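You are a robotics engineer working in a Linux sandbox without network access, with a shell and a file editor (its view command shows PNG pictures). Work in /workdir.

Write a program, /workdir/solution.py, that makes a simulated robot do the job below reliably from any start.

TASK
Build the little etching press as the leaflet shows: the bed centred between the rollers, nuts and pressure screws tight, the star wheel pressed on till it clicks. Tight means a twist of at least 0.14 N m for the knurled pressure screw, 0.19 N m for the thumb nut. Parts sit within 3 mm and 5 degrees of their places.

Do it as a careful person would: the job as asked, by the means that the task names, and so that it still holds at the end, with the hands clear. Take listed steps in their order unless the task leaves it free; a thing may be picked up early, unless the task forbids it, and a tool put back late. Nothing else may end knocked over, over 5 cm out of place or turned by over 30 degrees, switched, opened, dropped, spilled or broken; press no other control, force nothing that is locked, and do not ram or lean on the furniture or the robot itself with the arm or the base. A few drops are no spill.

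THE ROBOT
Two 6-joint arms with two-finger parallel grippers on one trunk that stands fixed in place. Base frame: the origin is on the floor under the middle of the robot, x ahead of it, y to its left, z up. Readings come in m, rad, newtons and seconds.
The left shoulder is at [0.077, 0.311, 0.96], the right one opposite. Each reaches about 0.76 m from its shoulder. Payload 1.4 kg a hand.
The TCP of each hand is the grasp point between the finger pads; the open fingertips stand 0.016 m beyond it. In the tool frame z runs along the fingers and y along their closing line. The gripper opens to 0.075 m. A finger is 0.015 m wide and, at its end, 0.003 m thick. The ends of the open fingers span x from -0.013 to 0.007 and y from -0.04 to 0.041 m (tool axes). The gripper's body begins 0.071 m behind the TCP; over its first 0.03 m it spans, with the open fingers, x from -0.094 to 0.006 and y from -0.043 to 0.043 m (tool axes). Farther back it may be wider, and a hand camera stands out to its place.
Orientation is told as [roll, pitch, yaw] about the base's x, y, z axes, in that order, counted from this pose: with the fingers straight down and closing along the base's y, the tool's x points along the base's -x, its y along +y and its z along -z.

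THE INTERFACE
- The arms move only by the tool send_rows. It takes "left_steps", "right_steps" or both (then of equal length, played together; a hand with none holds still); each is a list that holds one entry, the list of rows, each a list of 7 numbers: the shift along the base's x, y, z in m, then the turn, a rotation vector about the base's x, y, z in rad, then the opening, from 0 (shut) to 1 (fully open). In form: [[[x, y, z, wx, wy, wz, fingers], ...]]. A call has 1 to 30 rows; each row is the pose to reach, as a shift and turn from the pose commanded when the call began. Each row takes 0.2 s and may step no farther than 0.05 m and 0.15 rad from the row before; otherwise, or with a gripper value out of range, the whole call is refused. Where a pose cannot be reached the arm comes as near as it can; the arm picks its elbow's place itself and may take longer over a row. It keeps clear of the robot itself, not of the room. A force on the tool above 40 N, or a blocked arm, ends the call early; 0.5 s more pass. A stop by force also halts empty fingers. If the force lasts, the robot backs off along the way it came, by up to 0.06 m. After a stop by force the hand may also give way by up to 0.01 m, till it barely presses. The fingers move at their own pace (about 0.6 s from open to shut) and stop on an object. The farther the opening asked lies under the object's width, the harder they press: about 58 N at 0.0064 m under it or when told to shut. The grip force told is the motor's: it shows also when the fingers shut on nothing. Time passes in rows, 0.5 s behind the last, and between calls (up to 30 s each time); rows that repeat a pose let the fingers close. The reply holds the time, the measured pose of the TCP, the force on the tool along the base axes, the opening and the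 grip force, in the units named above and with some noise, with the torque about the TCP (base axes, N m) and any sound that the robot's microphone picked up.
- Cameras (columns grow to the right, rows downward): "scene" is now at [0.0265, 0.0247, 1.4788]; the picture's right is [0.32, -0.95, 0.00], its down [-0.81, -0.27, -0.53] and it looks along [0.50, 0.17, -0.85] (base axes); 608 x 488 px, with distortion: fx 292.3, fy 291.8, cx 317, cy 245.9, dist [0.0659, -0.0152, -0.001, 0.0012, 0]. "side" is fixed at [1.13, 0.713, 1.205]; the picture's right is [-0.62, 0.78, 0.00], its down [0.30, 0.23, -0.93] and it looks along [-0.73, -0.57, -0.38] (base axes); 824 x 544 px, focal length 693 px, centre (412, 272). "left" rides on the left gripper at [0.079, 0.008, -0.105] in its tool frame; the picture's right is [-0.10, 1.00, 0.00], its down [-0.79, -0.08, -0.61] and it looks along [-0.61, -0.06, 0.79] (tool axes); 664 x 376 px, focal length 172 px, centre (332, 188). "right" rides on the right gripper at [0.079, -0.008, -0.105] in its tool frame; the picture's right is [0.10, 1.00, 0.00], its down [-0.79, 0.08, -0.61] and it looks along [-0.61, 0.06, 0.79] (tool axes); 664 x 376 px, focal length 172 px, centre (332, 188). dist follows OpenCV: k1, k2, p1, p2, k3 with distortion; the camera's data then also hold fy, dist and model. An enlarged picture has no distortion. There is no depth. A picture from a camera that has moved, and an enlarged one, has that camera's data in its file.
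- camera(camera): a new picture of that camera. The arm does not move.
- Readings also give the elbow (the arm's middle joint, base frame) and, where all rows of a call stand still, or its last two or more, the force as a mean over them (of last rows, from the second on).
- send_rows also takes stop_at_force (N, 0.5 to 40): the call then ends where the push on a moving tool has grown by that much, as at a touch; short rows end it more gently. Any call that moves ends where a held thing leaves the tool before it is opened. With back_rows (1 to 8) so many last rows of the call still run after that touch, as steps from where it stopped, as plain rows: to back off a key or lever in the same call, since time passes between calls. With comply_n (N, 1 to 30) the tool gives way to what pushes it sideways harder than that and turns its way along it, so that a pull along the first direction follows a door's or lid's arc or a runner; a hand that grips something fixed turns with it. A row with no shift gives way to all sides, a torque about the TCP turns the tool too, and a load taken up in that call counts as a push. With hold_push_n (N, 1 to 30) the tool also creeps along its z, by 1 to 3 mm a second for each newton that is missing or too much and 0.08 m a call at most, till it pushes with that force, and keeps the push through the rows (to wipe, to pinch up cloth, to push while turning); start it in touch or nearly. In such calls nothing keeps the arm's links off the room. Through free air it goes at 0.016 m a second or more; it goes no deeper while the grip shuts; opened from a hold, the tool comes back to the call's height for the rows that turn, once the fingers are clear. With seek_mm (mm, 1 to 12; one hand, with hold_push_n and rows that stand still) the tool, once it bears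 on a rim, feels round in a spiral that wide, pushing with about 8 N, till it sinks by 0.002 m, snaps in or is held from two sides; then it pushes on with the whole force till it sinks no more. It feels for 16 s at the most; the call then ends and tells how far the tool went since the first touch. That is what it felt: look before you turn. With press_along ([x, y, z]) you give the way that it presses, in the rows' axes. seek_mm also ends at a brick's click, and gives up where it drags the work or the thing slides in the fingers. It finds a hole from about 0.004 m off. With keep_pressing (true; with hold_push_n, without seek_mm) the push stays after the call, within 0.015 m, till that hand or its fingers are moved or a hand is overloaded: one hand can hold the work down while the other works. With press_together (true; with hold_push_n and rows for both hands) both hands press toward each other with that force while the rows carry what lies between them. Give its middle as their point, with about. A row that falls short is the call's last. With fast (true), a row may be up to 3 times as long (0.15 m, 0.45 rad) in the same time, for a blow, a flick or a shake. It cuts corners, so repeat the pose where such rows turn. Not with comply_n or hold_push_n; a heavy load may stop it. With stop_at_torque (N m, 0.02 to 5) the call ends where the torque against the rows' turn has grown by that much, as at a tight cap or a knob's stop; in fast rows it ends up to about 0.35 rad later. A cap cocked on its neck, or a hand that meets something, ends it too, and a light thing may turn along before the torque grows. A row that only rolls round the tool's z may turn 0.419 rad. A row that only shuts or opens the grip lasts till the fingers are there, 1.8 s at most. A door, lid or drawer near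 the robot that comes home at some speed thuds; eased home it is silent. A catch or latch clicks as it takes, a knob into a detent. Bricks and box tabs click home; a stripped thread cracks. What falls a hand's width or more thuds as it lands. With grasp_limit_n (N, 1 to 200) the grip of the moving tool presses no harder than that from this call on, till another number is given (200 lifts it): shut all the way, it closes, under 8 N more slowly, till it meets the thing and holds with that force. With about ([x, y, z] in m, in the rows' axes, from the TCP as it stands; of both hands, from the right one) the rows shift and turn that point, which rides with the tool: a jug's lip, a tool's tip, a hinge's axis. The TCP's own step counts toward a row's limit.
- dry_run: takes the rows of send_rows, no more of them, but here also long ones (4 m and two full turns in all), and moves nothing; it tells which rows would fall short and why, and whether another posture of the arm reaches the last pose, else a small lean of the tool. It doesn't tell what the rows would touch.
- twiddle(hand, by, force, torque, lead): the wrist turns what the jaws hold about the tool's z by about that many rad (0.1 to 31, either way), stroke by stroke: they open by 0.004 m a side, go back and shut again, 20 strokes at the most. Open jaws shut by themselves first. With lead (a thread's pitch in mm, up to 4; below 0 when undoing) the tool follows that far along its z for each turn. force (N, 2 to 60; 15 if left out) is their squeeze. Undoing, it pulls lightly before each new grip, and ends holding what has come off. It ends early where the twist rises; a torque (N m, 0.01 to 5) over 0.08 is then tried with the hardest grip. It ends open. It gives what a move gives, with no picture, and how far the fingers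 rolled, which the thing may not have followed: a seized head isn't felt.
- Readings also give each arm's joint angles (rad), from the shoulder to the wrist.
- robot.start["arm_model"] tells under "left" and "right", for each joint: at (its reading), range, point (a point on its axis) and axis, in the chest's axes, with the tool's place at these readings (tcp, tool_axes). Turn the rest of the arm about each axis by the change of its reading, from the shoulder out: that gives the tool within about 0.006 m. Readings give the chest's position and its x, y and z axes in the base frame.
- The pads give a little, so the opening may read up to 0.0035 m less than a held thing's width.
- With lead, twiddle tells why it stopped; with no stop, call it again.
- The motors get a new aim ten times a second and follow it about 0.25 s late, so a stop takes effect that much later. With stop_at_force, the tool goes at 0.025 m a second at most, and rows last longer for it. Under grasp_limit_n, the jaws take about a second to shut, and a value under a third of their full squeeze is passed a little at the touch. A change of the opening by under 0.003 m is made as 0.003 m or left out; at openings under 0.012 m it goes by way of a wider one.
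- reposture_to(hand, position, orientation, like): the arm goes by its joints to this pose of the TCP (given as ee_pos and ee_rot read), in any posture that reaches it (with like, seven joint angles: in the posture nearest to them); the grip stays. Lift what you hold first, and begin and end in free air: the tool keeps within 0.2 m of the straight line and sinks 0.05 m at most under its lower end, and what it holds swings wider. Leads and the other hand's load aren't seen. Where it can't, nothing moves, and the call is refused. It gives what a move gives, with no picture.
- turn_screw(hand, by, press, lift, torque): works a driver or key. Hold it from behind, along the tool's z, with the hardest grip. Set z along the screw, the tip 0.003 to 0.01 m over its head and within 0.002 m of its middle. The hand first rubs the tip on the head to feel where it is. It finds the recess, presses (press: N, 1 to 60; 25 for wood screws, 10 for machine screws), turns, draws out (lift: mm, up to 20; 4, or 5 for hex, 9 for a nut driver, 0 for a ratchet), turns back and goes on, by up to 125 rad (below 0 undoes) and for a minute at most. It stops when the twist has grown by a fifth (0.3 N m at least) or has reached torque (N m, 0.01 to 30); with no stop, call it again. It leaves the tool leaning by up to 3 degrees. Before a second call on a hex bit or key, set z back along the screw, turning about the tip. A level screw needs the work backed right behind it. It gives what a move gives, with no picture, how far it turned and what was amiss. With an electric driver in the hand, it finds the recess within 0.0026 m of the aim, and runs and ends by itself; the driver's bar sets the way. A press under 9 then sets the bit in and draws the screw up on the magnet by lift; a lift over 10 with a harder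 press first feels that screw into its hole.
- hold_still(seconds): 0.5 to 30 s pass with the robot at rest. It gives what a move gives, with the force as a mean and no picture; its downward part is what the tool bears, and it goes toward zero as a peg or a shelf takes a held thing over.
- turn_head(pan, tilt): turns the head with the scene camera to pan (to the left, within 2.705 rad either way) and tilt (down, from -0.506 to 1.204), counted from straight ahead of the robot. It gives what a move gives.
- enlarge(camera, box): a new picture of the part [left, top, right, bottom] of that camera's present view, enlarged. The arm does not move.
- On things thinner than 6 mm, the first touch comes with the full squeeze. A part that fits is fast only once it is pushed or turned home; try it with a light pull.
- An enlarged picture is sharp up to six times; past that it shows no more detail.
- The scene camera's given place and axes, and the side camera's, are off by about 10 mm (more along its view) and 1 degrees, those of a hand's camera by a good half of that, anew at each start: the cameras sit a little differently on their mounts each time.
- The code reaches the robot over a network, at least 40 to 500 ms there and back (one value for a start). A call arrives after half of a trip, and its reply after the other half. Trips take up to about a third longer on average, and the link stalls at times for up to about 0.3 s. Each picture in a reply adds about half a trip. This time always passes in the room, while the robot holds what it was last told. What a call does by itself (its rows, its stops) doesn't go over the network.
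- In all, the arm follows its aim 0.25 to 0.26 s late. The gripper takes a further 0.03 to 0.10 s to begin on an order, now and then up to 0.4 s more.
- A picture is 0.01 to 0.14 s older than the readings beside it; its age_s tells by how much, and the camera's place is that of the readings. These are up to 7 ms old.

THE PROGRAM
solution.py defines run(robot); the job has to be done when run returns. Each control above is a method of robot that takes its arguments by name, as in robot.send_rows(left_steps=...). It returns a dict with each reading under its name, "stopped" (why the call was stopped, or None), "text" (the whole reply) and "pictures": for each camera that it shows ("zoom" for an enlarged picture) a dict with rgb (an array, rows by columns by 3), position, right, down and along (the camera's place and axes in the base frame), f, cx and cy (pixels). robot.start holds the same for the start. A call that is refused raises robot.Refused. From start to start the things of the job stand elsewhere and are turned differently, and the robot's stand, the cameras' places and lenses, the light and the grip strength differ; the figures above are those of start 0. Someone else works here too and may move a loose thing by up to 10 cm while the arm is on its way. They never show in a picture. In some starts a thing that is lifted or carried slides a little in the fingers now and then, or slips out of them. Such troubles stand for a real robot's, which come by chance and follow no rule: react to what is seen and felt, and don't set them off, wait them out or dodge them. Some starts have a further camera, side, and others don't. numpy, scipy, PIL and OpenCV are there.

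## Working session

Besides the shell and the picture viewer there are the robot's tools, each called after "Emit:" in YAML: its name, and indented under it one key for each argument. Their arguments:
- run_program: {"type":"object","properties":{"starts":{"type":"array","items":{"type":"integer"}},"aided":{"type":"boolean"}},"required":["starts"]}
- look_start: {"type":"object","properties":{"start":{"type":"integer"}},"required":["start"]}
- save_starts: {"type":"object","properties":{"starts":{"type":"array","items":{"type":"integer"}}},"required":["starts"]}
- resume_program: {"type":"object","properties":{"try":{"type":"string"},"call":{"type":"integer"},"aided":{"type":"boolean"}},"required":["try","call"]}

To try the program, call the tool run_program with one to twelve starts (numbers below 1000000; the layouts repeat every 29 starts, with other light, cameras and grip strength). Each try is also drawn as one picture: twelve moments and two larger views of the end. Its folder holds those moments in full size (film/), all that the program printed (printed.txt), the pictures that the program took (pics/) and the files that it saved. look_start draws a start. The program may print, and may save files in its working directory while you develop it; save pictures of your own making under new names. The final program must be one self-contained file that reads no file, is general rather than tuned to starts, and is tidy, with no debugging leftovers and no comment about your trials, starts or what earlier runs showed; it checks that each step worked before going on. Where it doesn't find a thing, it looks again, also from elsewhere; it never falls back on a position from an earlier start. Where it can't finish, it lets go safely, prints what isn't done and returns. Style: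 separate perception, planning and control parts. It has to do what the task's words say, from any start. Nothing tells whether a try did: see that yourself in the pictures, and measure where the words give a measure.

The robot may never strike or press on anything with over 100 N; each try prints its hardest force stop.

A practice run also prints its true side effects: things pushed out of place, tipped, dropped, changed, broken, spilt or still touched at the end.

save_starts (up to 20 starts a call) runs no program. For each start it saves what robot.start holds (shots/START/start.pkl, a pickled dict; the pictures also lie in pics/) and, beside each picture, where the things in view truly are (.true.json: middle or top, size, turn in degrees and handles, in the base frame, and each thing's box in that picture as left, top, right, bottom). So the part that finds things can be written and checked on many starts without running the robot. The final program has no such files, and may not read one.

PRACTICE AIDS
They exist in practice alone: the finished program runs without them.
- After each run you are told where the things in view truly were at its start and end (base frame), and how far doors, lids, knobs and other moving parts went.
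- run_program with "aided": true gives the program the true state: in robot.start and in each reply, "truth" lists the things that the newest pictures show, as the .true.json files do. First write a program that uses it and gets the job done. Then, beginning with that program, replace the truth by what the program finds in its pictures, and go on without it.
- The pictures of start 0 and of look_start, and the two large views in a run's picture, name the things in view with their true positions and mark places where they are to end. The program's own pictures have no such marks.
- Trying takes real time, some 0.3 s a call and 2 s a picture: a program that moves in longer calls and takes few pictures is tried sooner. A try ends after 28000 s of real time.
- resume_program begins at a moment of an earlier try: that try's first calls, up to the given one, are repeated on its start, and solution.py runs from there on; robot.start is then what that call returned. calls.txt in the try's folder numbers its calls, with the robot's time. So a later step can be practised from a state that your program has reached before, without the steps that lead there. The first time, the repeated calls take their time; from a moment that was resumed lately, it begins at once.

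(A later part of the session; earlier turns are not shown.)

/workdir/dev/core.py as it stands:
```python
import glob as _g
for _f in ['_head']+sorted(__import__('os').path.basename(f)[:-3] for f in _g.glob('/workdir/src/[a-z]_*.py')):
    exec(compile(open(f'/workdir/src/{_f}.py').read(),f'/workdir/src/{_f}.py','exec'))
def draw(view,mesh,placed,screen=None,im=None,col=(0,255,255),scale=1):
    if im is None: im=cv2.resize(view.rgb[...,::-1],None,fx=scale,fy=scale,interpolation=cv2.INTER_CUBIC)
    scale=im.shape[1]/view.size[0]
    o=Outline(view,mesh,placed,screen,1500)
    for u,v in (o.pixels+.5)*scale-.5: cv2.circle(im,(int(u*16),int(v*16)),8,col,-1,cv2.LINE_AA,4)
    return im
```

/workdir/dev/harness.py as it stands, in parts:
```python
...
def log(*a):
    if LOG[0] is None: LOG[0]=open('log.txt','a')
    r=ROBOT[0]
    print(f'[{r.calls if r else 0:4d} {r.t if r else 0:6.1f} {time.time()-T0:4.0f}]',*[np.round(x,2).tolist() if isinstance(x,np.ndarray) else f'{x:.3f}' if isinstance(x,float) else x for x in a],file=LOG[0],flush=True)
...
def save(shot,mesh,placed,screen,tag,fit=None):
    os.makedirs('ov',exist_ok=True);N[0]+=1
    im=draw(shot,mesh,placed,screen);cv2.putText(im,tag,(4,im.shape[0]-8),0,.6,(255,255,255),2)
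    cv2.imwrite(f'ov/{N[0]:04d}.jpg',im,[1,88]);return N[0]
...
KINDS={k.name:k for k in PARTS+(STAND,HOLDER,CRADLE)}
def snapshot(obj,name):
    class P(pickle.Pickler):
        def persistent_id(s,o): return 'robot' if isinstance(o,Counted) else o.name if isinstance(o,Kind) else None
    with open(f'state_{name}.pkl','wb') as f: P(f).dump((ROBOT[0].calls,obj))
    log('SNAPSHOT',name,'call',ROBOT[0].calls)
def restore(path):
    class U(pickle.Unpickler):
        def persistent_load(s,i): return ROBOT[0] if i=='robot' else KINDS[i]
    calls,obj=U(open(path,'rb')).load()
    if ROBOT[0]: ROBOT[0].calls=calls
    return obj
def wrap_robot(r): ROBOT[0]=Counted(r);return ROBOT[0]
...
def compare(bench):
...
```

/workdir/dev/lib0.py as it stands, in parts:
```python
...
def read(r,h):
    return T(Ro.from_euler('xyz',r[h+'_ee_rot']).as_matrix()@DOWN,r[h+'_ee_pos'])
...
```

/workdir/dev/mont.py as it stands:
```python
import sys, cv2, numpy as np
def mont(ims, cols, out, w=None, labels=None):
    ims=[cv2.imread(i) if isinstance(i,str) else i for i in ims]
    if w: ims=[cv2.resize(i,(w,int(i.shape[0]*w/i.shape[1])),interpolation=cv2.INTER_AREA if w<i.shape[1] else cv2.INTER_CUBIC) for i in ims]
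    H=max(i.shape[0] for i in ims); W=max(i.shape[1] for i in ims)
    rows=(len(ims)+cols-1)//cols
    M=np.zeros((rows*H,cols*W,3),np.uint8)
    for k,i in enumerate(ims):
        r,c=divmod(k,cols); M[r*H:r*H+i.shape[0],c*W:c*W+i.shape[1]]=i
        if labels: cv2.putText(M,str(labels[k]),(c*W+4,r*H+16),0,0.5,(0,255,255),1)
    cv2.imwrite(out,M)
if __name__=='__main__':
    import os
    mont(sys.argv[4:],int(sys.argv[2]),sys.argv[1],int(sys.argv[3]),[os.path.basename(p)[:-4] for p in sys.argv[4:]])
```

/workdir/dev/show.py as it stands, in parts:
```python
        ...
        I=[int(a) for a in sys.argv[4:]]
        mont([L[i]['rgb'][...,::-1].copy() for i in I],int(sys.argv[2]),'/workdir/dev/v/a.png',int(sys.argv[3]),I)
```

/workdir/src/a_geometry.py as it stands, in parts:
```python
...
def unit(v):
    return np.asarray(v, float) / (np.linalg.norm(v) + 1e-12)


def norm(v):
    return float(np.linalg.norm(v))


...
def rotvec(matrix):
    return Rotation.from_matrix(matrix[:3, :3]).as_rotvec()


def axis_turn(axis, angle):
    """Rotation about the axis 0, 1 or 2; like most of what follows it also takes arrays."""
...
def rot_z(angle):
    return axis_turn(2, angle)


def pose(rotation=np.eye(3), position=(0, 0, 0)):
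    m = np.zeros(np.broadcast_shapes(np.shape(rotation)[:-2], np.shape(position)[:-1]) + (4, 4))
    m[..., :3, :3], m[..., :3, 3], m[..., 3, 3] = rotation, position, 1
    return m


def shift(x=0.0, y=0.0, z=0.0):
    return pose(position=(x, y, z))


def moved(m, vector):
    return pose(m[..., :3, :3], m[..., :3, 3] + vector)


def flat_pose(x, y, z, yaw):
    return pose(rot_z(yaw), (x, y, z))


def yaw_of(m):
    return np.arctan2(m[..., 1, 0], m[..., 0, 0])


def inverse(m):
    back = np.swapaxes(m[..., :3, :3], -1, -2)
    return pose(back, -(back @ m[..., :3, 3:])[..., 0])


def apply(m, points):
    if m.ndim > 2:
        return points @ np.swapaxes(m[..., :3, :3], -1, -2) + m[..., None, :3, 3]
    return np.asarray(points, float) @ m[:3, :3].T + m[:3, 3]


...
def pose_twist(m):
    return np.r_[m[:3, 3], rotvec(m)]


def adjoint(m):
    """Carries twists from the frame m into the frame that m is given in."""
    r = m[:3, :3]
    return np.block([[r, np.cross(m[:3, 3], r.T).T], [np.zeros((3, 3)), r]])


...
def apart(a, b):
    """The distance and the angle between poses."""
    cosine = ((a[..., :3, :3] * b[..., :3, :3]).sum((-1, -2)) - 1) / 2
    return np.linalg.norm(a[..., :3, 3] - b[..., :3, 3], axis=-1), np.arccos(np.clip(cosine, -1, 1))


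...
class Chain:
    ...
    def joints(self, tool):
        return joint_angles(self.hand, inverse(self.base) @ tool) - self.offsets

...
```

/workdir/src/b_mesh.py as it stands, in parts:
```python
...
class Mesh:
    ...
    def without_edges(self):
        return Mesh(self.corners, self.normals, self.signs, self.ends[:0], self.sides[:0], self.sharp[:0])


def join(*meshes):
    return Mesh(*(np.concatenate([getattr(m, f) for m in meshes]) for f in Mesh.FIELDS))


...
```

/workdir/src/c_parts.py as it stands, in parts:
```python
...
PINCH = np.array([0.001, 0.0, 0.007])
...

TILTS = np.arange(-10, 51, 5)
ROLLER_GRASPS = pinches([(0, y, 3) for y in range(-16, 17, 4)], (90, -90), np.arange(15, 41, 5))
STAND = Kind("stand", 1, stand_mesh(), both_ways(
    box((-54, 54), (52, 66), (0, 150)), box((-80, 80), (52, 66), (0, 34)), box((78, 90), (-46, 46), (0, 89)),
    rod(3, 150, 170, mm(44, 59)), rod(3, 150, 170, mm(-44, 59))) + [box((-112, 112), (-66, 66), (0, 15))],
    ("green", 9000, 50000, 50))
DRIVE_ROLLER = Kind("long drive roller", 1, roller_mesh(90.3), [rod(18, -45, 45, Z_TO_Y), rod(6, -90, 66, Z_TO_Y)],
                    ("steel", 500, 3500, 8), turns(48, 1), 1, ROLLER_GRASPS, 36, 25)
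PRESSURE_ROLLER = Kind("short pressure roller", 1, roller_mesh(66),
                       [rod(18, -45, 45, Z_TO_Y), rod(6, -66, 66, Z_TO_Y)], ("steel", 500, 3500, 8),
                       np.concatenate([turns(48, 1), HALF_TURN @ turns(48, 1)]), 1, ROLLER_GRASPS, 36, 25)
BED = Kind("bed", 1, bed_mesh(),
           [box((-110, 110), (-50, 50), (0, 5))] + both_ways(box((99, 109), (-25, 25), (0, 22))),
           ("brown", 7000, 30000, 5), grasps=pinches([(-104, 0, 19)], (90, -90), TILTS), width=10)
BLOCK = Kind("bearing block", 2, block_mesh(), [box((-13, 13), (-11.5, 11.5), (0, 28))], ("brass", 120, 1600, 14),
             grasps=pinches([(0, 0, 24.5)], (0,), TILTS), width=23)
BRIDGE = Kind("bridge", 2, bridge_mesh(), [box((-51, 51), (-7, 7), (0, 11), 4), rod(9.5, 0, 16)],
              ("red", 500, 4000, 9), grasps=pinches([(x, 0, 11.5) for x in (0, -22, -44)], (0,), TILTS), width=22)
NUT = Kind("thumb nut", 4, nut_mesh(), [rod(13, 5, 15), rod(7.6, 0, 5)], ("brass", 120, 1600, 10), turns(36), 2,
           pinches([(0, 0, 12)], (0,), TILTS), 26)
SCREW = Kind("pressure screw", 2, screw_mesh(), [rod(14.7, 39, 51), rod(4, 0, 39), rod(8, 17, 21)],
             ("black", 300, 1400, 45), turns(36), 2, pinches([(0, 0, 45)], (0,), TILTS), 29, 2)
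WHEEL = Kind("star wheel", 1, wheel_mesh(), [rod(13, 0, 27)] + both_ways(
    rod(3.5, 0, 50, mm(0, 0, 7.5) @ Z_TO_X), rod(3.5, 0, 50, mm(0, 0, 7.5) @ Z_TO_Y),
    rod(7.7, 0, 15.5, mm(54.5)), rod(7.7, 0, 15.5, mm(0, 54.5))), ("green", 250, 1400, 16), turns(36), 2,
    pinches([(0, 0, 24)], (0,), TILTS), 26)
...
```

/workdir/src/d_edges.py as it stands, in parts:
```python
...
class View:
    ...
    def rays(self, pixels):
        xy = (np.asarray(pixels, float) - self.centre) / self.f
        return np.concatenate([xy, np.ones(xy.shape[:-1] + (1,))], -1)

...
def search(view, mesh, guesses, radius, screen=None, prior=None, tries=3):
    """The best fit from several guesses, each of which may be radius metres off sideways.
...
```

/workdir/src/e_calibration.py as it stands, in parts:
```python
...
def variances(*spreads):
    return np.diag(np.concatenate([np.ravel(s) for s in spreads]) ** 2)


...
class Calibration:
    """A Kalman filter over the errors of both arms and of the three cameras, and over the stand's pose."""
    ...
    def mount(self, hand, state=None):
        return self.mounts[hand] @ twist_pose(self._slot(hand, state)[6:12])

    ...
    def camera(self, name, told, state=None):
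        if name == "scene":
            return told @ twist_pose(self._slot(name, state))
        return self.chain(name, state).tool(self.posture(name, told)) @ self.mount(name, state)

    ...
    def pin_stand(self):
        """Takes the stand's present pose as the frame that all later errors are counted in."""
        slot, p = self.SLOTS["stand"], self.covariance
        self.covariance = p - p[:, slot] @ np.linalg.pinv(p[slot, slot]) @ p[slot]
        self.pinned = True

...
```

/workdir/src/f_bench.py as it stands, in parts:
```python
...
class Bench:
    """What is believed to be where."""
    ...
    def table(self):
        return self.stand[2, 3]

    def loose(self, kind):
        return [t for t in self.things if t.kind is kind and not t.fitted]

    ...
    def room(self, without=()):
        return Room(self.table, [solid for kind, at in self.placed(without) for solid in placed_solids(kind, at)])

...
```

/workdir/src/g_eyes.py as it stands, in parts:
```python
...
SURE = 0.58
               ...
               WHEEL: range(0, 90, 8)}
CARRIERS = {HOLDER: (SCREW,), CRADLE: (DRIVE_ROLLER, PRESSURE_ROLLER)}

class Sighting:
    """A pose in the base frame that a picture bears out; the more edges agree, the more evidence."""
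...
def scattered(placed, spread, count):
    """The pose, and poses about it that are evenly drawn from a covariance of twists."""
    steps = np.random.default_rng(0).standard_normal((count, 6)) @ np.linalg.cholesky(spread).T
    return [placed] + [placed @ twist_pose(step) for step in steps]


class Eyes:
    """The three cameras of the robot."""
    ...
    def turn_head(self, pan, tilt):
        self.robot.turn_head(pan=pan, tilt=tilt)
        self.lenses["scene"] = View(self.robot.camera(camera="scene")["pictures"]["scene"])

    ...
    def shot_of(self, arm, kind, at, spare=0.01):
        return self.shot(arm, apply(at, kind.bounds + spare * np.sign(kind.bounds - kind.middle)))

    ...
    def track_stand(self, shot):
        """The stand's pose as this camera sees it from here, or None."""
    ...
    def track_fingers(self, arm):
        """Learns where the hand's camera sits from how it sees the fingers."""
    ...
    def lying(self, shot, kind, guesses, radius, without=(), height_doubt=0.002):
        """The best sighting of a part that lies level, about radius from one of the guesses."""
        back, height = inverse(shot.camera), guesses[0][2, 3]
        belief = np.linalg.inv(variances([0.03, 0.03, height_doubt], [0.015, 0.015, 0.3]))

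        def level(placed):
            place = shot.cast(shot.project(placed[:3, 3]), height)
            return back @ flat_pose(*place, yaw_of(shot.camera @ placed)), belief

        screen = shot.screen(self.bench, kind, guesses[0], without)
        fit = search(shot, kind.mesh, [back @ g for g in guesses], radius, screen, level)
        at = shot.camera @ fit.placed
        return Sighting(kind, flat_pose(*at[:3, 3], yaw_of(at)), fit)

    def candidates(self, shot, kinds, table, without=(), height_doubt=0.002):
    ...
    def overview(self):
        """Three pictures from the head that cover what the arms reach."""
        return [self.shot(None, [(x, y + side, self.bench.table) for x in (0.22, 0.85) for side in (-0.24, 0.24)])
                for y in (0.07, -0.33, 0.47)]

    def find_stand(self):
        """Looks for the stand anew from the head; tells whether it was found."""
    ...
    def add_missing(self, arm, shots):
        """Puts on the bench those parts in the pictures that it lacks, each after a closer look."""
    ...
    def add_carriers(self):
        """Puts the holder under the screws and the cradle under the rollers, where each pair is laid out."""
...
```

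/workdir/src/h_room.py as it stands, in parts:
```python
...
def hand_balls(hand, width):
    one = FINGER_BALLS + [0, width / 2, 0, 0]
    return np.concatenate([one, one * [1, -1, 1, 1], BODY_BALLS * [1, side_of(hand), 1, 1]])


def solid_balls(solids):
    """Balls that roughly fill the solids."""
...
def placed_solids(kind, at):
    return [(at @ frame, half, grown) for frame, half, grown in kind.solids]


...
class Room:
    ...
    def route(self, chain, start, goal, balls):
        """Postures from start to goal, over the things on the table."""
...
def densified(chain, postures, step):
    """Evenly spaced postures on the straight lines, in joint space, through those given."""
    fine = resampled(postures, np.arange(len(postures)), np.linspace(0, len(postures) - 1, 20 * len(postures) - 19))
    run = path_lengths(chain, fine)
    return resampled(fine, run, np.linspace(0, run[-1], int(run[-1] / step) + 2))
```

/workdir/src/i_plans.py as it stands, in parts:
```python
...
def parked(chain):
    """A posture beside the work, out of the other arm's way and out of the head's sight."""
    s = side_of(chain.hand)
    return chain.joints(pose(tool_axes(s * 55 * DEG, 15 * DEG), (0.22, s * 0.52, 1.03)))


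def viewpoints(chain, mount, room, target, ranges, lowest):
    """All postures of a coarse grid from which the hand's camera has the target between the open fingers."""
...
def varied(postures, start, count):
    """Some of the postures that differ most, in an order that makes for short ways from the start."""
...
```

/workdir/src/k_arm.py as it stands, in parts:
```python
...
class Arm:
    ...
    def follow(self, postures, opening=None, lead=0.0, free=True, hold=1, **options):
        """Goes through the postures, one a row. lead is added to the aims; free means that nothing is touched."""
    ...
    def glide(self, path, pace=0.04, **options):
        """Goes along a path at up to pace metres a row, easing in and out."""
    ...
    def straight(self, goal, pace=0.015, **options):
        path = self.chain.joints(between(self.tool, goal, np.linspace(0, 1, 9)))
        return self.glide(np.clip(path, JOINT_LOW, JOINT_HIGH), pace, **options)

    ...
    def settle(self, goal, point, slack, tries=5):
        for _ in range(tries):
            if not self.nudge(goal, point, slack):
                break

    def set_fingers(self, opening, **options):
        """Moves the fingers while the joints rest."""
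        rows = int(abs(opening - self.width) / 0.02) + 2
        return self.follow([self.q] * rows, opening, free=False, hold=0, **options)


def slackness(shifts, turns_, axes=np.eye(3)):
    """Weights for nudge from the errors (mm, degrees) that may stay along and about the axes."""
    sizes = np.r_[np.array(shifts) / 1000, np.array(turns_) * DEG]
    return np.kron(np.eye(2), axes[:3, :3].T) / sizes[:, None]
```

```bash
cd /workdir/runs/016_start0 && cut -c1-210 log.txt | grep -v lying; wc -l calls.txt; head -5 calls.txt
```

```text
[   8    7.7    7] track 1 scene 0.80 n752 f1046 innov [0.1, 0.2, -0.3, 11.6, 0.5, 1.2] resid [-0.0, 0.0, 0.0, 0.0, 0.0, -0.0]
[  27    7.7   26] stand err [-1.8, 2.5, 1.2, 0.0, 0.0, -4.4]
[  27    7.7   26]   long drive roller [-1.4, 0.2, 0.6] 0.2
[  27    7.7   26]   short pressure roller [-1.2, 1.1, -0.5] 0.3
[  27    7.7   26]   bed [-0.1, 1.4, -0.3] 0.2
[  27    7.7   26]   bearing block [0.6, -0.5, -0.0] 0.7
[  27    7.7   26]   bridge [0.8, 2.5, -1.8] 0.2
[  27    7.7   26]   bearing block [2.3, 0.6, -1.1] 0.1
[  27    7.7   26]   bridge [-0.0, 3.4, -1.9] 0.6
[  27    7.7   26]   pressure screw [3.6, 0.7, -2.3] -6.5
[  27    7.7   26]   thumb nut [1.7, -0.1, -0.8] 12.9
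[  27    7.7   26]   thumb nut [2.5, 0.0, -2.4] -35.0
[  27    7.7   26]   pressure screw [3.5, 0.3, -2.1] -9.9
[  27    7.7   26]   thumb nut [2.0, 0.2, -1.4] -47.3
[  27    7.7   26]   thumb nut [2.3, -0.5, -1.7] 48.6
[  27    7.7   26]   star wheel [2.2, 0.3, -1.7] 0.2
[  27    7.7   26]   roller cradle [-1.1, 1.3, -2.2] 0.5
[  27    7.7   26]   screw holder [2.2, 1.3, -0.7] 0.2
[  27    7.7   26] 216 viewpoints
[  28   29.6   29] q [-0.33, -0.01, 2.06, 1.06, 0.67, -1.72] 0.075
[  29   29.6   30] track 20 left 0.88 n354 f473 innov [-8.4, -3.7, -2.9, 6.5, -4.2, -4.7] resid [-0.1, -0.0, -0.1, 0.7, -0.4, -0.5]
[  30   29.6   31] track 21 left 0.79 n1114 f316 innov [-17.6, -16.9, -7.8, -22.1, 93.6, -14.4] resid [-0.0, -0.0, -0.0, -0.0, 0.4, -0.2]
[  31   33.8   32] q [0.44, 0.45, 1.23, 1.38, 1.42, -1.1] 0.055
[  32   33.8   33] track 22 left 0.85 n372 f487 innov [-0.2, -0.0, 0.1, -1.3, 0.1, 0.4] resid [-0.1, 0.0, 0.0, -0.6, -0.1, 0.3]
[  33   33.8   34] track 23 left 0.77 n1084 f290 innov [1.2, 11.5, 2.3, 15.6, 13.6, -13.4] resid [0.3, 0.2, 0.0, 0.1, -0.2, 0.2]
[  34   38.5   36] q [0.46, -0.25, 1.95, 0.91, 1.59, 0.03] 0.035
[  35   38.5   36] track 24 left 0.89 n367 f496 innov [-0.2, -0.1, 0.0, -0.4, -1.2, -2.1] resid [-0.1, -0.0, -0.0, -0.0, -0.7, -0.7]
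[  36   38.5   37] track 25 left 0.80 n1039 f334 innov [2.0, 1.6, -0.4, 3.7, -4.4, 3.0] resid [0.7, 0.5, -0.1, 1.0, -1.1, 1.1]
[  37   42.5   38] q [0.43, 0.5, 1.17, 1.36, 1.7, 0.84] 0.020
[  38   42.5   39] track 26 left 0.86 n364 f501 innov [0.2, -0.0, -0.0, 1.0, 0.5, -0.3] resid [0.1, -0.0, -0.0, 0.8, 0.4, -0.3]
[  39   42.5   40] track 27 left 0.80 n879 f269 innov [1.9, 2.6, 1.0, 4.8, -4.3, 3.8] resid [0.9, 1.5, 0.6, 2.2, -1.9, 2.1]
[  40   46.4   41] q [1.02, 0.23, 1.6, 1.32, 2.3, 1.91] 0.045
[  41   46.4   42] track 28 left 0.85 n368 f491 innov [0.0, 0.0, 0.4, 0.3, 1.8, -0.1] resid [0.0, 0.0, 0.3, 0.2, 1.5, -0.2]
[  42   46.4   43] track 29 left 0.82 n931 f313 innov [0.1, -1.5, -0.1, -1.5, 0.8, -1.9] resid [0.2, -0.8, -0.2, -0.6, 0.3, -1.4]
[  43   49.8   44] q [0.91, -0.57, 2.43, 0.66, 2.18, 1.21] 0.075
[  44   49.8   44] track 30 left 0.90 n374 f481 innov [0.3, 0.0, -0.1, 0.9, 2.1, -0.2] resid [0.3, 0.0, -0.1, 0.7, 1.7, -0.3]
[  45   49.8   45] track 31 left 0.81 n999 f330 innov [-0.9, 1.5, -1.4, 0.8, 2.8, 3.4] resid [-0.7, 1.2, -0.9, 0.5, 2.0, 2.6]
[  46   54.6   47] 125 viewpoints
[  47   61.2   50] q [0.47, 0.28, 1.73, 0.62, 0.88, -1.38] 0.075
[  48   61.2   51] track 32 right 0.80 n370 f470 innov [1.7, -2.0, 9.7, -0.6, 14.7, 4.7] resid [0.2, -0.0, 0.1, -0.1, 1.5, 0.5]
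[  49   61.2   52] track 33 right 0.78 n998 f310 innov [-26.5, 17.1, 13.6, 35.5, 9.9, 3.6] resid [-0.2, 0.2, 0.1, 0.4, -0.5, 0.0]
[  50   66.0   54] q [0.45, 0.88, 0.6, 1.39, 0.9, -0.44] 0.055
[  51   66.0   54] track 34 right 0.86 n359 f504 innov [0.1, -0.2, 0.4, -3.5, 3.0, -3.2] resid [0.1, -0.0, 0.2, -0.7, 1.1, 0.3]
[  52   66.0   55] track 35 right 0.77 n1021 f310 innov [5.7, -0.5, -2.3, 1.1, -6.0, -10.4] resid [1.5, -0.7, -0.5, -1.0, -1.4, -2.7]
[  53   70.0   57] q [0.99, 0.41, 1.32, 0.87, 1.76, -0.11] 0.035
[  54   70.0   57] track 36 right 0.81 n354 f513 innov [0.3, 0.1, 0.3, -2.7, 2.4, -0.5] resid [0.2, 0.1, 0.2, -1.6, 1.7, 0.3]
[  55   70.0   58] track 37 right 0.78 n1039 f315 innov [-0.7, 7.4, 6.1, 23.6, -6.0, -5.5] resid [-0.6, 1.0, 0.5, 1.8, 0.3, 0.5]
[  56   73.7   60] q [0.56, 0.08, 2.03, 0.23, 1.11, -0.2] 0.020
[  57   73.7   60] track 38 right 0.81 n351 f518 innov [0.2, -0.1, 0.3, -0.9, 1.5, -0.6] resid [0.2, -0.0, 0.2, -0.5, 1.3, 0.1]
[  58   73.7   61] track 39 right 0.75 n1151 f337 innov [2.3, -1.1, 0.6, -0.8, -3.0, -3.4] resid [1.5, -0.8, 0.3, -0.4, -1.8, -2.4]
[  59   78.0   63] q [1.08, 0.11, 1.94, 0.36, 2.02, 0.99] 0.045
[  60   78.0   63] track 40 right 0.87 n355 f509 innov [0.2, -0.0, 0.1, -0.2, 1.1, -0.4] resid [0.2, 0.0, 0.1, -0.1, 0.9, -0.2]
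[  61   78.0   64] track 41 right 0.74 n985 f325 innov [-0.8, 1.3, -0.4, 0.5, 0.6, -1.1] resid [-0.5, 0.7, -0.4, 0.5, 0.5, -0.4]
[  62   81.5   65] q [1.02, 0.92, 0.58, 1.35, 2.08, 1.43] 0.075
[  63   81.5   66] track 42 right 0.89 n363 f497 innov [0.4, 0.0, -0.2, -0.6, 1.8, -0.1] resid [0.3, 0.0, -0.1, -0.5, 1.5, -0.0]
[  64   81.5   66] track 43 right 0.77 n803 f289 innov [2.0, -3.2, 0.9, -4.1, -3.5, -4.0] resid [1.2, -2.1, 0.6, -2.5, -2.3, -2.9]
[  65   87.8   69] [6.0, -1.0, -8.0, -94.0, -10.0, 18.0, 3.0, -8.0, -3.0, 8.0, 0.0, 8.0, -6.0, -1.0, 0.0, 6.0, -3.0, -23.0, -8.0, 5.0, -2.0, 35.0, 18.0, -50.0, 3.0, 5.0, -7.0, -11.0, -5.0, -3.0, 5.0, 1.0, -0.0,
[  65   87.8   69] [7.2, 5.4, 8.9, 9.1, 2.5, 4.2, 0.2, 0.2, 0.2, 1.6, 1.6, 1.7, 2.7, 2.3, 2.5, 3.4, 4.4, 8.7, 7.2, 6.7, 6.0, 6.2, 3.3, 4.4, 0.2, 0.2, 0.2, 1.6, 1.8, 1.8, 2.7, 2.3, 2.5, 5.1, 4.9, 8.6, 2.8, 3.0, 
[  84   87.8   88] stand err [11.9, -15.8, 0.3, 0.0, 0.0, -36.4]
[  84   87.8   88]   long drive roller [-1.4, 0.4, 0.2] 0.3
[  84   87.8   88]   short pressure roller [-1.4, 1.2, -0.6] 0.3
[  84   87.8   88]   bed [-0.3, 1.3, -0.3] 0.2
[  84   87.8   88]   bearing block [0.4, -0.6, -0.0] 0.6
[  84   87.8   88]   bridge [0.7, 2.5, -1.8] 0.3
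[  84   87.8   88]   bearing block [2.2, 0.5, -1.1] 0.1
[  84   87.8   88]   bridge [-0.3, 3.3, -1.8] 0.6
[  84   87.8   88]   pressure screw [3.4, 0.9, -2.0] -7.6
[  84   87.8   88]   thumb nut [1.6, -0.1, -0.8] 10.9
[  84   87.8   88]   thumb nut [1.6, -0.0, -1.4] -7.8
[  84   87.8   88]   pressure screw [3.5, 0.2, -1.9] -11.6
[  84   87.8   88]   thumb nut [2.6, -0.1, -2.7] -17.6
[  84   87.8   88]   thumb nut [1.9, -0.2, -1.0] 43.9
[  84   87.8   88]   star wheel [2.0, 0.2, -1.6] 0.2
[  84   87.8   88]   roller cradle [-1.3, 1.3, -2.3] 0.5
[  84   87.8   88]   screw holder [2.2, 1.2, -0.7] 0.3
[  84   87.8   88] SNAPSHOT cal call 84
84 calls.txt
1 3.1 s send_rows
2 6.3 s send_rows
3 7.7 s turn_head
4 8.0 s camera
5 8.3 s enlarge
```

```bash
cd /workdir && python - <<'E'
p='/workdir/src/g_eyes.py';s=open(p).read()
s=s.replace('''        return Sighting(kind, flat_pose(*at[:3, 3], yaw_of(at)), fit)
''','''        return Sighting(kind, flat_pose(*at[:3, 3], yaw_of(guesses[0] if kind in (NUT, SCREW) else at)), fit)

    def relocate(self, arm, thing, radius=0.015):
        """Looks for a loose part about where it is believed to be; tells whether it is there."""
        kind = thing.kind
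        guesses = [thing.at @ pose(rot_z(yaw * DEG)) for yaw in ((0,) if kind in (NUT, SCREW) else (0, -5, 5))]
        sighting = self.lying(self.shot_of(arm, kind, thing.at, radius), kind, guesses, radius, [thing], 0.003)
        if sighting.score >= SURE:
            thing.at = sighting.at
        return sighting.score >= SURE

    def closely(self, shot, mesh, at, spread, screen, radius):
        """The pose of a mesh that is known to within a covariance, or to within radius if that fails."""
        placed = inverse(shot.camera) @ at
        fit = refine(shot, mesh, placed, screen, (8, 6, 4, 3, 2, 1.5, 1.5), (placed, np.linalg.inv(spread)))
        if fit.score < SURE + 0.12:
            wider = np.linalg.inv(4 * spread)
            other = search(shot, mesh, scattered(placed, spread, 8), radius, screen, lambda _: (placed, wider))
            fit = other if other.score > fit.score + 0.03 else fit
        return shot.camera @ fit.placed if fit.score >= SURE - 0.08 else None

    def in_hand(self, arm, shot):
        """Measures anew how the held part sits in the hand; tells whether it was seen there."""
        kind, tool = arm.held.kind, shot.camera @ inverse(self.calibration.mount(arm.hand))
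        carry = adjoint(inverse(arm.grip) @ shift(*PINCH))
        meshes = shot.near[:1] + self.bench.screen(shot.camera, apply(tool @ arm.grip, kind.middle), kind.radius)
        at = self.closely(shot, kind.mesh, tool @ arm.grip, carry @ GRIP_PLAY @ carry.T, join(*meshes), 0.012)
        if at is not None:
            arm.grip = kind.nearest(inverse(tool) @ at, arm.grip)
        return at is not None

    def mate(self, shot, thing, at):
        """The pose of the stand, or of a part on it, from a close picture and a pose that is nearly right."""
        kind = thing.kind if thing else STAND
        carry = adjoint(inverse(at) @ pose(position=shot.camera[:3, 3] + 0.15 * shot.camera[:3, :3] @ unit(
            shot.rays(shot.size / 2))))
        screen = shot.screen(self.bench, kind, at, [thing or STAND])
        return self.closely(shot, kind.mesh, at, carry @ LOCAL_PLAY @ carry.T, screen, 0.004)
''')
s=s.replace('''CARRIERS = {''','''GRIP_PLAY = variances([0.003, 0.001, 0.003], [0.03, 0.08, 0.03])
LOCAL_PLAY = variances([0.0008] * 3, [0.003] * 3)
CARRIERS = {''')
open(p,'w').write(s)
p='/workdir/src/c_parts.py';s=open(p).read()
s=s.replace('''

TILTS = np''','''
    def nearest(self, at, near):
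        """The pose that looks the same as at and is turned least from near."""
        if self.axis is None or self is WHEEL:
            return at @ self.alike[apart(at @ self.alike, near)[1].argmin()]
        spin = rotvec(at[:3, :3].T @ near[:3, :3])[self.axis]
        return at @ pose(axis_turn(self.axis, spin))


TILTS = np''')
s=s.replace('''        if self.axis is None or self is WHEEL:
            return at @ self.alike[apart(at @ self.alike, near)[1].argmin()]
''','''        if self.axis is None or self is WHEEL:
            return at
''')
open(p,'w').write(s)
E
cat >> src/i_plans.py <<'E'


class Seat:
    """A part's place in the stand's frame, and the straight way there along the part's own z or the stand's.

    entry: how far out it first may touch. hover: how far out the way begins. slack: the shifts (mm) and
    turns (degrees), in the stand's axes, that may stay when it sets out. mate: the sort of part it goes onto."""

    def __init__(self, kind, at, entry, hover, slack, mate=None):
        self.kind, self.at, self.entry, self.hover, self.slack, self.mate = kind, at, entry / 1000, hover / 1000, slack, mate
        self.out = at[:3, 2]


ROLLER_SLACK = (1.2, 0.6, 2), (0.8, 20, 0.8)
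THREAD_SLACK = (0.4, 0.4, 1.5), (1.2, 1.2, 20)
LEAFLET = (
    [Seat(DRIVE_ROLLER, mm(0, 0, 70.7), 87, 98, ROLLER_SLACK)],
    [Seat(BED, mm(0, 0, 88.9), 61, 90, ((1, 0.5, 2), (1.5, 0.8, 0.35)))],
    [Seat(PRESSURE_ROLLER, mm(0, 0, 111.9), 46, 57, ROLLER_SLACK)],
    [Seat(BLOCK, mm(0, y, 117.7), 32, 42, ((0.8, 0.6, 2), (2, 2, 2))) for y in (59, -59)],
    [Seat(BRIDGE, mm(0, y, 149.7), 20.3, 30, ((0.45, 0.45, 1.5), (2, 1, 0.5))) for y in (59, -59)],
    [Seat(NUT, mm(x, y, 160.7), 9.3, 19, THREAD_SLACK) for x in (44, -44) for y in (59, -59)],
    [Seat(SCREW, mm(0, y, 145.7), 19.7, 29, THREAD_SLACK, BRIDGE) for y in (59, -59)],
    [Seat(WHEEL, mm(0, -68, 70.7) @ UPRIGHT, 22.3, 34, ((0.5, 1.5, 0.5), (1.5, 20, 1.5)), DRIVE_ROLLER)])
PICK_HOVER, PICK_SPARE, RELEASE_SPARE = 0.04, 0.016, 0.008
FEASIBLE = 0.15


def grasps_of(kind):
    """Tool poses in the part's frame: a row for each way to hold it, a column for each turn that is alike."""
    return kind.alike[None] @ kind.grasps[:, None]


def taking_ease(bench, chain, kind, at, without=()):
    return bench.room(without).ease(chain, at @ grasps_of(kind), kind.width + PICK_SPARE, PICK_HOVER * EZ)


def seating_ease(bench, chain, seat, grasps):
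    way = bench.stand[:3, :3] @ seat.out * seat.hover
    at = moved(bench.stand @ seat.at, way * (0.06 if seat.kind is DRIVE_ROLLER else 0))
    return bench.room().ease(chain, at @ grasps, seat.kind.width + RELEASE_SPARE, way)


def merits(kind):
    """Of two ways to hold a part, that near its middle and with the more upright fingers is the better."""
    points = apply(kind.grasps, PINCH[None])[:, 0]
    off = np.linalg.norm(points[:, :2], axis=1)
    return 1 - 6 * (off - off.min()) - 0.3 * np.abs(np.arccos(-kind.grasps[:, 2, 2]) - 15 * DEG)


class Transfer:
    """One hand takes a thing by a grasp and brings it to a seat."""

    def __init__(self, worth, hand, thing, grasp, seat):
        self.worth, self.hand, self.thing, self.grasp, self.seat = worth, hand, thing, grasp, seat


def best_transfer(bench, chains, seats):
    """The easiest way to fill one of the seats without putting the part down between, or None."""
    kind, options = seats[0].kind, []
    for hand, chain in chains.items():
        puts = [seating_ease(bench, chain, seat, grasps_of(kind)).max(1) for seat in seats]
        for thing in bench.loose(kind) if np.max(puts) > FEASIBLE else ():
            take = taking_ease(bench, chain, kind, thing.at)
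            for seat, put in zip(seats, puts):
                ease = np.minimum(take.max(1), put)
                worth = (ease > FEASIBLE) * (ease + 0.1 * (take.max(1) + put)) * merits(kind)
                k = worth.argmax()
                options.append(Transfer(worth[k], hand, thing, grasps_of(kind)[k, middling(take[k])], seat))
    return max((o for o in options if o.worth > 0), key=lambda o: o.worth, default=None)


def middling(eases):
    """The index of the best of a ring of values; of equal ones, that with the best neighbours."""
    around = sum(np.roll(eases, k) / (1 + abs(k)) for k in range(-4, 5))
    return int((eases + 0.02 * around).argmax())
E
cat > src/l_worker.py <<'E'
# ======================================================================================
# Control: taking parts and seating them
# ======================================================================================
class Mishap(Exception):
    """A move that did not work out."""


WEIGHTS = {DRIVE_ROLLER: 3.0, PRESSURE_ROLLER: 3.0, BED: 1.5}


class Worker:
    """The robot's two arms and its eyes at the bench."""

    def __init__(self, robot):
        self.calibration = Calibration(robot.start)
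        self.bench = Bench(self.calibration)
        self.eyes = Eyes(robot, self.calibration, self.bench)
        self.arms = {hand: Arm(robot, hand, self.calibration) for hand in HANDS}

    @property
    def chains(self):
        return {hand: arm.chain for hand, arm in self.arms.items()}

    def move(self, arm, goal, opening=None, spare=0.0):
        """Goes to a posture, over the things on the table."""
        balls = hand_balls(arm.hand, max(arm.width, opening or 0))
        if arm.held:
            balls = np.concatenate([balls, solid_balls(placed_solids(arm.held.kind, arm.grip))])
        path = self.bench.room().route(arm.chain, arm.q, goal, balls + [0, 0, 0, spare])
        if not arm.glide(path, opening=opening):
            raise Mishap(f"the {arm.hand} arm was stopped on its way")

    def park(self, arm):
        if np.abs(arm.q - parked(arm.chain)).max() > 0.15:
            self.move(arm, parked(arm.chain))

    def travel(self, arm, goal, opening=None, spare=0.0):
        """Moves one arm to the work once the other is out of the way."""
        for other in self.arms.values():
            if other is not arm:
                self.park(other)
        self.move(arm, goal, opening, spare)

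    def prepare(self):
        """Finds the stand, learns the errors of arms and cameras from views of it, and finds the parts."""
        bench, eyes = self.bench, self.eyes
        for arm in self.arms.values():
            arm.glide(densified(arm.chain, [arm.q, parked(arm.chain)], 0.01))
        eyes.turn_head(0.1, 1.0)
        if not eyes.find_stand():
            raise Mishap("the stand is not in sight")
        for arm in self.arms.values():
            views = viewpoints(arm.chain, self.calibration.mount(arm.hand), bench.room(),
                               apply(bench.stand, STAND.middle), (0.27, 0.33), bench.table + 0.21)
            for q, opening in zip(varied(views, arm.q, 6), (0.075, 0.055, 0.035, 0.02, 0.045, 0.075)):
                self.travel(arm, q, opening, 0.015)
                eyes.track_fingers(arm)
                eyes.track_stand(eyes.shot_of(arm, STAND, bench.stand, 0.02))
            self.park(arm)
        self.calibration.pin_stand()
        eyes.add_missing(None, eyes.overview())
        eyes.add_carriers()

    def take(self, arm, thing, grasp):
        """Picks up a loose part by a tool pose that is given in the part's frame."""
        kind = thing.kind
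        self.travel(arm, arm.chain.joints(moved(thing.at @ grasp, PICK_HOVER * EZ)), kind.width + PICK_SPARE)
        slack = slackness((1, 1, 1), (2, 2, 2))
        for height in (0.022, 0.0, 0.0):
            if not self.eyes.relocate(arm, thing):
                raise Mishap(f"the {kind.name} is not where it was")
            goal = moved(thing.at @ grasp, height * EZ)
            if apart(goal, arm.tool)[0] > 0.004:
                arm.straight(goal, 0.01)
            arm.settle(goal, PINCH, slack, 3 if height == 0 else 0)
            log('take',height,(pose_twist(inverse(goal)@arm.tool)*1000).round(1),arm.force)
        arm.set_fingers(0.0)
        log('width',arm.width,arm.force)
        if not kind.width - 0.005 < arm.width < kind.width + 0.003:
            raise Mishap(f"the fingers missed the {kind.name}")
        arm.held, arm.grip, thing.carried = thing, inverse(arm.tool) @ thing.at, True
        arm.load = apply(arm.grip, kind.middle), WEIGHTS.get(kind, 0.0)
        goal = moved(arm.tool, PICK_HOVER * EZ)
        arm.straight(goal, 0.01)
        log('lifted',(pose_twist(inverse(goal)@arm.tool)*1000).round(1),arm.force,arm.moment,(arm.q-arm.chain.joints(goal))*1000)
        if not self.eyes.in_hand(arm, self.eyes.shot_of(arm, kind, arm.tool @ arm.grip)):
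            raise Mishap(f"the {kind.name} is not in the hand")

    def seen_stand(self, arm):
        stand = self.eyes.track_stand(self.eyes.shot_of(arm, STAND, self.bench.stand))
        if stand is None:
            raise Mishap("the stand is not where it was")
        return stand

    def sight(self, arm, seat, stand):
        """From one close picture the grip anew, and the stand's pose as it bears on the seat."""
        kind = seat.kind
        around = apply(moved(stand @ seat.at, stand[:3, :3] @ seat.out * (seat.entry - 0.012)), kind.bounds * [1.3, 1.3, 0])
        shot = self.eyes.shot(arm, np.concatenate([around, apply(arm.tool @ arm.grip, kind.bounds)]))
        if not self.eyes.in_hand(arm, shot):
            raise Mishap(f"the {kind.name} is not in the hand")
        shot.near[1] = kind.mesh.without_edges().at(inverse(self.calibration.mount(arm.hand)) @ arm.grip)
        seen = self.eyes.mate(shot, None, stand)
        return stand if seen is None else seen

    def line_up(self, arm, seat, turn, stand):
        """Brings the held part to just before the seat's entry; returns the stand's pose as seen from there."""
        for _ in range(4):
            stand = self.sight(arm, seat, stand)
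            out = stand[:3, :3] @ seat.out
            goal = moved(stand @ seat.at @ turn @ inverse(arm.grip), (seat.entry + 0.004) * out)
            log('line',(pose_twist(inverse(moved(stand@seat.at,(seat.entry+.004)*out))@arm.tool@arm.grip@inverse(turn))*1000).round(1))
            before = arm.tool
            if apart(goal, arm.tool)[0] > 0.004:
                arm.straight(goal, 0.006)
            arm.settle(goal, arm.grip[:3, 3], slackness(*seat.slack, stand))
            log('  ->',(pose_twist(inverse(moved(stand@seat.at,(seat.entry+.004)*out))@arm.tool@arm.grip@inverse(turn))*1000).round(1))
            if apart(before, arm.tool)[0] < 0.003:
                break
        return stand

    def bring(self, arm, seat):
        """Carries the held part to the seat's hover; returns the turn that it will sit in."""
        grasps = seat.kind.alike @ inverse(arm.grip)
        eases = seating_ease(self.bench, arm.chain, seat, grasps)
        k = middling(eases)
        log('bring ease',float(eases[k]))
        stand = self.bench.stand
        goal = moved(stand @ seat.at @ grasps[k], stand[:3, :3] @ seat.out * seat.hover)
        self.travel(arm, arm.chain.joints(goal))
        return seat.kind.alike[k]

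    def lower(self, arm, seat, turn, stand):
        """Lowers the held part in stages; returns how far above its seat it came to a stop."""
        home = stand @ seat.at @ turn @ inverse(arm.grip)
        for height in [h for h in np.arange(seat.entry - 0.009, 0.006, -0.03)] + [-0.003]:
            arm.straight(moved(home, height * EZ), 0.006, free=False)
            left = (arm.tool @ arm.grip)[2, 3] - (stand @ seat.at)[2, 3]
            log('lower',height,(pose_twist(inverse(stand@seat.at)@arm.tool@arm.grip@inverse(turn))*1000).round(1),arm.force)
            if left > max(height, 0) + 0.005:
                break
        return left

    def release(self, arm, way):
        """Opens the fingers a little and draws the hand back by a shift."""
        thing, arm.held, arm.load = arm.held, None, (np.zeros(3), 0.0)
        thing.at, thing.carried = arm.tool @ arm.grip, False
        arm.follow([arm.q], free=False, hold=0)
        arm.set_fingers(thing.kind.width + RELEASE_SPARE)
        arm.straight(moved(arm.tool, way), 0.012)
        return thing

    def set_in(self, arm, seat):
        turn = self.bring(arm, seat)
        stand = self.line_up(arm, seat, turn, self.seen_stand(arm))
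        left = self.lower(arm, seat, turn, stand)
        if left > 0.012:
            raise Mishap("blocked")
        thing = self.release(arm, seat.hover * EZ)
        thing.at, thing.fitted = seat.at, True
        stand = self.seen_stand(arm)
        shot = self.eyes.shot_of(arm, seat.kind, stand @ seat.at)
        at = self.eyes.closely(shot, seat.kind.mesh, stand @ seat.at, variances([0.002] * 3, [0.02] * 3),
                               shot.screen(self.bench, seat.kind, stand @ seat.at, [thing]), 0.01)
        log('seated', None if at is None else (pose_twist(inverse(stand @ seat.at) @ at) * 1000).round(1))
E
cat >> dev/harness.py <<'E'
_closely=Eyes.closely
def closely(s,shot,mesh,at,spread,screen,radius):
    fits=[];_r=core.refine
    def refine(*a,**k): fits.append(_r(*a,**k));return fits[-1]
    core.refine=refine
    try: r=_closely(s,shot,mesh,at,spread,screen,radius)
    finally: core.refine=_r
    f=max(fits,key=lambda f:f.score);name=[k.name for k in KINDS.values() if k.mesh is mesh]
    tag=f'{shot.name} {name[0] if name else ""} {f.score:.2f} n{f.count} f{shot.f:.0f}'
    log('close',save(shot,mesh,f.placed if r is None else inverse(shot.camera)@r,screen,tag),tag,None if r is None else (pose_twist(inverse(at)@r)*1000).round(1));return r
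Eyes.closely=closely
def resumed():
    """the snapshot named in /workdir/dev/resume.txt, if this run begins later than time 0"""
    if ROBOT[0].start.get('time_s',0)<1: return None
    path=open('/workdir/dev/resume.txt').read().strip();log('RESUME',path);return restore(path)
E
cat > solution.py <<'E'
import sys; sys.path.insert(0,'/workdir/dev')
from harness import *
def run(robot):
    robot=wrap_robot(robot)
    st=resumed()
    if st: w,todo=st
    else:
        w=Worker(robot);w.prepare();compare(w.bench);todo=[(i,j) for i,g in enumerate(LEAFLET) for j in range(len(g))]
    try:
        while todo and todo[0][0]<5:
            snapshot((w,todo),15-len(todo)+0)
            seats=[LEAFLET[i][j] for i,j in todo if i==todo[0][0]]
            t=best_transfer(w.bench,w.chains,seats)
            if t is None: print('no transfer',seats[0].kind.name);break
            log('PLAN',t.hand,t.thing.kind.name,t.worth,(apply(t.grasp,PINCH)*1000).round(),'tilt',math.acos(-t.grasp[2,2])/DEG)
            w.take(w.arms[t.hand],t.thing,t.grasp);w.set_in(w.arms[t.hand],t.seat)
            todo.remove((todo[0][0],LEAFLET[todo[0][0]].index(t.seat)))
    except Mishap as e: print('MISHAP',e)
    snapshot((w,todo),'end')
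E
python -c "import solution"
```

```text
(no output)
```

Emit:
run_program:
  starts: [1]

```text
start 1: the program ran to its end; ended at 121 s after 97 calls; force stops 0; side effects: none; picture: runs/017_start1/film.png
truly, at the start (base frame, m): press stand middle [0.525, 0.059, 0.825], turned -91.0 degrees; long drive roller middle [0.382, 0.363, 0.765], turned -11.0 degrees; short pressure roller middle [0.457, 0.347, 0.765], turned 150.0 degrees; press bed middle [0.486, 0.197, 0.751], turned -90.0 degrees; bearing block middle [0.328, -0.046, 0.754], turned 11.0 degrees; bridge middle [0.586, 0.511, 0.748], turned 154.0 degrees; bearing block middle [0.329, -0.405, 0.754], turned 56.0 degrees; bridge middle [0.615, 0.369, 0.748], turned -118.0 degrees; knurled pressure screw middle [0.578, -0.316, 0.768], turned -75.0 degrees; thumb nut middle [0.453, -0.193, 0.747], turned -99.0 degrees; thumb nut middle [0.355, -0.234, 0.747], turned -109.0 degrees; knurled pressure screw middle [0.593, -0.374, 0.768], turned -75.0 degrees; thumb nut middle [0.449, -0.27, 0.747], turned -60.0 degrees; thumb nut middle [0.517, -0.387, 0.747], turned 121.0 degrees; star wheel middle [0.57, -0.184, 0.754], turned -63.0 degrees; roller cradle middle [0.422, 0.361, 0.747], turned -111.0 degrees
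truly, at the end (base frame, m): press stand middle [0.525, 0.059, 0.825], turned -91.0 degrees; long drive roller middle [0.525, 0.046, 0.812], turned -1.0 degrees; short pressure roller middle [0.457, 0.347, 0.765], turned 79.0 degrees; press bed middle [0.569, 0.218, 0.751], turned -90.0 degrees; bearing block middle [0.328, -0.046, 0.754], turned 11.0 degrees; bridge middle [0.586, 0.511, 0.748], turned 154.0 degrees; bearing block middle [0.329, -0.405, 0.754], turned 56.0 degrees; bridge middle [0.615, 0.369, 0.748], turned -118.0 degrees; knurled pressure screw middle [0.578, -0.316, 0.768], turned -75.0 degrees; thumb nut middle [0.453, -0.193, 0.747], turned -99.0 degrees; thumb nut middle [0.355, -0.234, 0.747], turned -109.0 degrees; knurled pressure screw middle [0.593, -0.374, 0.768], turned -75.0 degrees; thumb nut middle [0.449, -0.27, 0.747], turned -60.0 degrees; thumb nut middle [0.517, -0.387, 0.747], turned 121.0 degrees; star wheel middle [0.57, -0.184, 0.754], turned -63.0 degrees; roller cradle middle [0.422, 0.361, 0.747], turned -111.0 degrees
MISHAP the bed is not where it was
```

```bash
cd /workdir/runs/017_start1 && sed -n '/SNAPSHOT 0/,$p' log.txt | cut -c1-200; cat > /workdir/dev/ov.py <<'E'
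import sys,glob
from mont import mont
d=glob.glob(f'/workdir/runs/{int(sys.argv[1]):03d}_*start{sys.argv[2]}*')[0];I=[int(a) for a in sys.argv[5:]]
mont([f'{d}/ov/{i:04d}.jpg' for i in I],int(sys.argv[3]),'/workdir/dev/v/a.png',int(sys.argv[4]),I)
E
```

```text
(no output)
```

```bash
cd /workdir/runs/017_start1 && sed -n '/SNAPSHOT/,$p' log.txt | cut -c1-200
```

```text
[  65   62.7   68] SNAPSHOT 1 call 65
[  65   62.7   69] PLAN left long drive roller 0.446 [2.0, 16.0, 3.0] tilt 33.226
[  67   79.3   73] lying 44 left long drive roller 0.83 e114 f315 [381.0, 379.3, 766.0] -21.1
[  68   81.2   74] take 0.022 [-0.3, -1.0, 0.9, 4.5, -1.4, -1.1] [-0.3, 0.6, 1.3]
[  69   81.2   75] lying 45 left long drive roller 0.83 e113 f300 [381.2, 379.9, 765.7] -21.1
[  71   84.5   77] take 0.000 [-0.4, -0.7, -0.0, 4.2, 6.4, 2.3] [-1.0, -0.9, 0.2]
[  72   84.5   78] lying 46 left long drive roller 0.85 e125 f292 [381.6, 379.7, 766.4] -21.3
[  73   86.0   78] take 0.000 [-0.2, 0.6, 0.2, 2.7, 5.4, 10.5] [-1.2, -0.5, 0.1]
[  74   87.4   80] width 0.035 [-2.0, 0.3, -0.2]
[  75   89.6   82] lifted [2.8, 5.6, 2.8, -8.4, 3.8, 0.1] [-0.7, -0.1, -3.6] [0.04, -0.03, 0.02] [-0.31, 15.01, -7.97, -16.3, -0.13, -0.47]
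[  76   89.6   82] close 47 left long drive roller 0.80 n334 f321 [0.4, -0.5, -0.0, 6.7, -5.2, -2.6]
[  76   89.6   82] bring ease 0.840
[  78   94.2   87] track 48 left 0.76 n887 f218 innov [1.1, -0.4, 0.8, -2.3, -2.7, 0.3] resid [0.9, -0.3, 0.6, -1.8, -2.0, 0.3]
[  79   94.2   87] close 49 left long drive roller 0.84 n307 f294 [-0.0, 0.1, 0.0, 2.9, -0.1, 0.8]
[  79   94.2   88] close 50 left stand 0.80 n914 f294 [0.2, 0.1, -0.0, -0.0, -0.9, 0.1]
[  79   94.2   88] line [-4.1, -5.4, 5.6, -4.4, 12.5, -3.6]
[  83  100.0   92]   -> [0.0, -0.4, -0.5, 3.9, 6.7, 1.6]
[  84  100.0   93] close 51 left long drive roller 0.81 n333 f317 [0.1, 0.2, 0.2, -1.3, -2.4, -1.5]
[  84  100.0   93] close 52 left stand 0.79 n841 f317 [0.1, 0.6, 0.1, 1.0, -1.1, 0.6]
[  84  100.0   93] line [-0.0, -0.6, -0.5, 3.6, 7.8, -0.9]
[  86  102.8   95]   -> [0.4, -0.3, 0.2, 1.4, 6.1, 0.6]
[  87  104.6   96] lower 0.078 [0.2, 0.2, 79.4, 0.6, -0.7, 3.3] [0.2, -0.3, -2.2]
[  88  107.0   98] lower 0.048 [-0.0, 0.0, 49.1, -1.3, 0.5, 1.1] [0.4, 0.6, -2.2]
[  89  109.5  101] lower 0.018 [-0.4, 0.4, 19.2, -2.0, -5.3, 2.6] [-0.4, -0.3, -1.8]
[  90  111.5  103] lower -0.003 [-1.0, -1.4, 11.2, -14.0, -3.6, -4.2] [-4.4, 3.2, 4.9]
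[  94  116.3  108] track 53 left 0.76 n1025 f230 innov [1.1, 0.8, 0.7, -0.7, -1.7, 0.2] resid [0.9, 0.6, 0.5, -0.5, -1.4, 0.2]
[  95  116.3  109] close 54 left long drive roller 0.86 n160 f385 [0.7, -1.5, 1.2, -1.0, -3.2, -3.2]
[  95  116.3  109] seated [0.7, -1.5, 1.2, -1.0, -3.2, -3.2]
[  95  116.3  109] SNAPSHOT 2 call 95
[  95  116.3  109] PLAN left bed 1.026 [-104.0, 0.0, 19.0] tilt 10.000
[  97  120.4  111] lying 55 left bed 0.15 e-301 f297 [497.3, 187.5, 744.6] -0.6
[  97  120.4  111] SNAPSHOT end call 97
```

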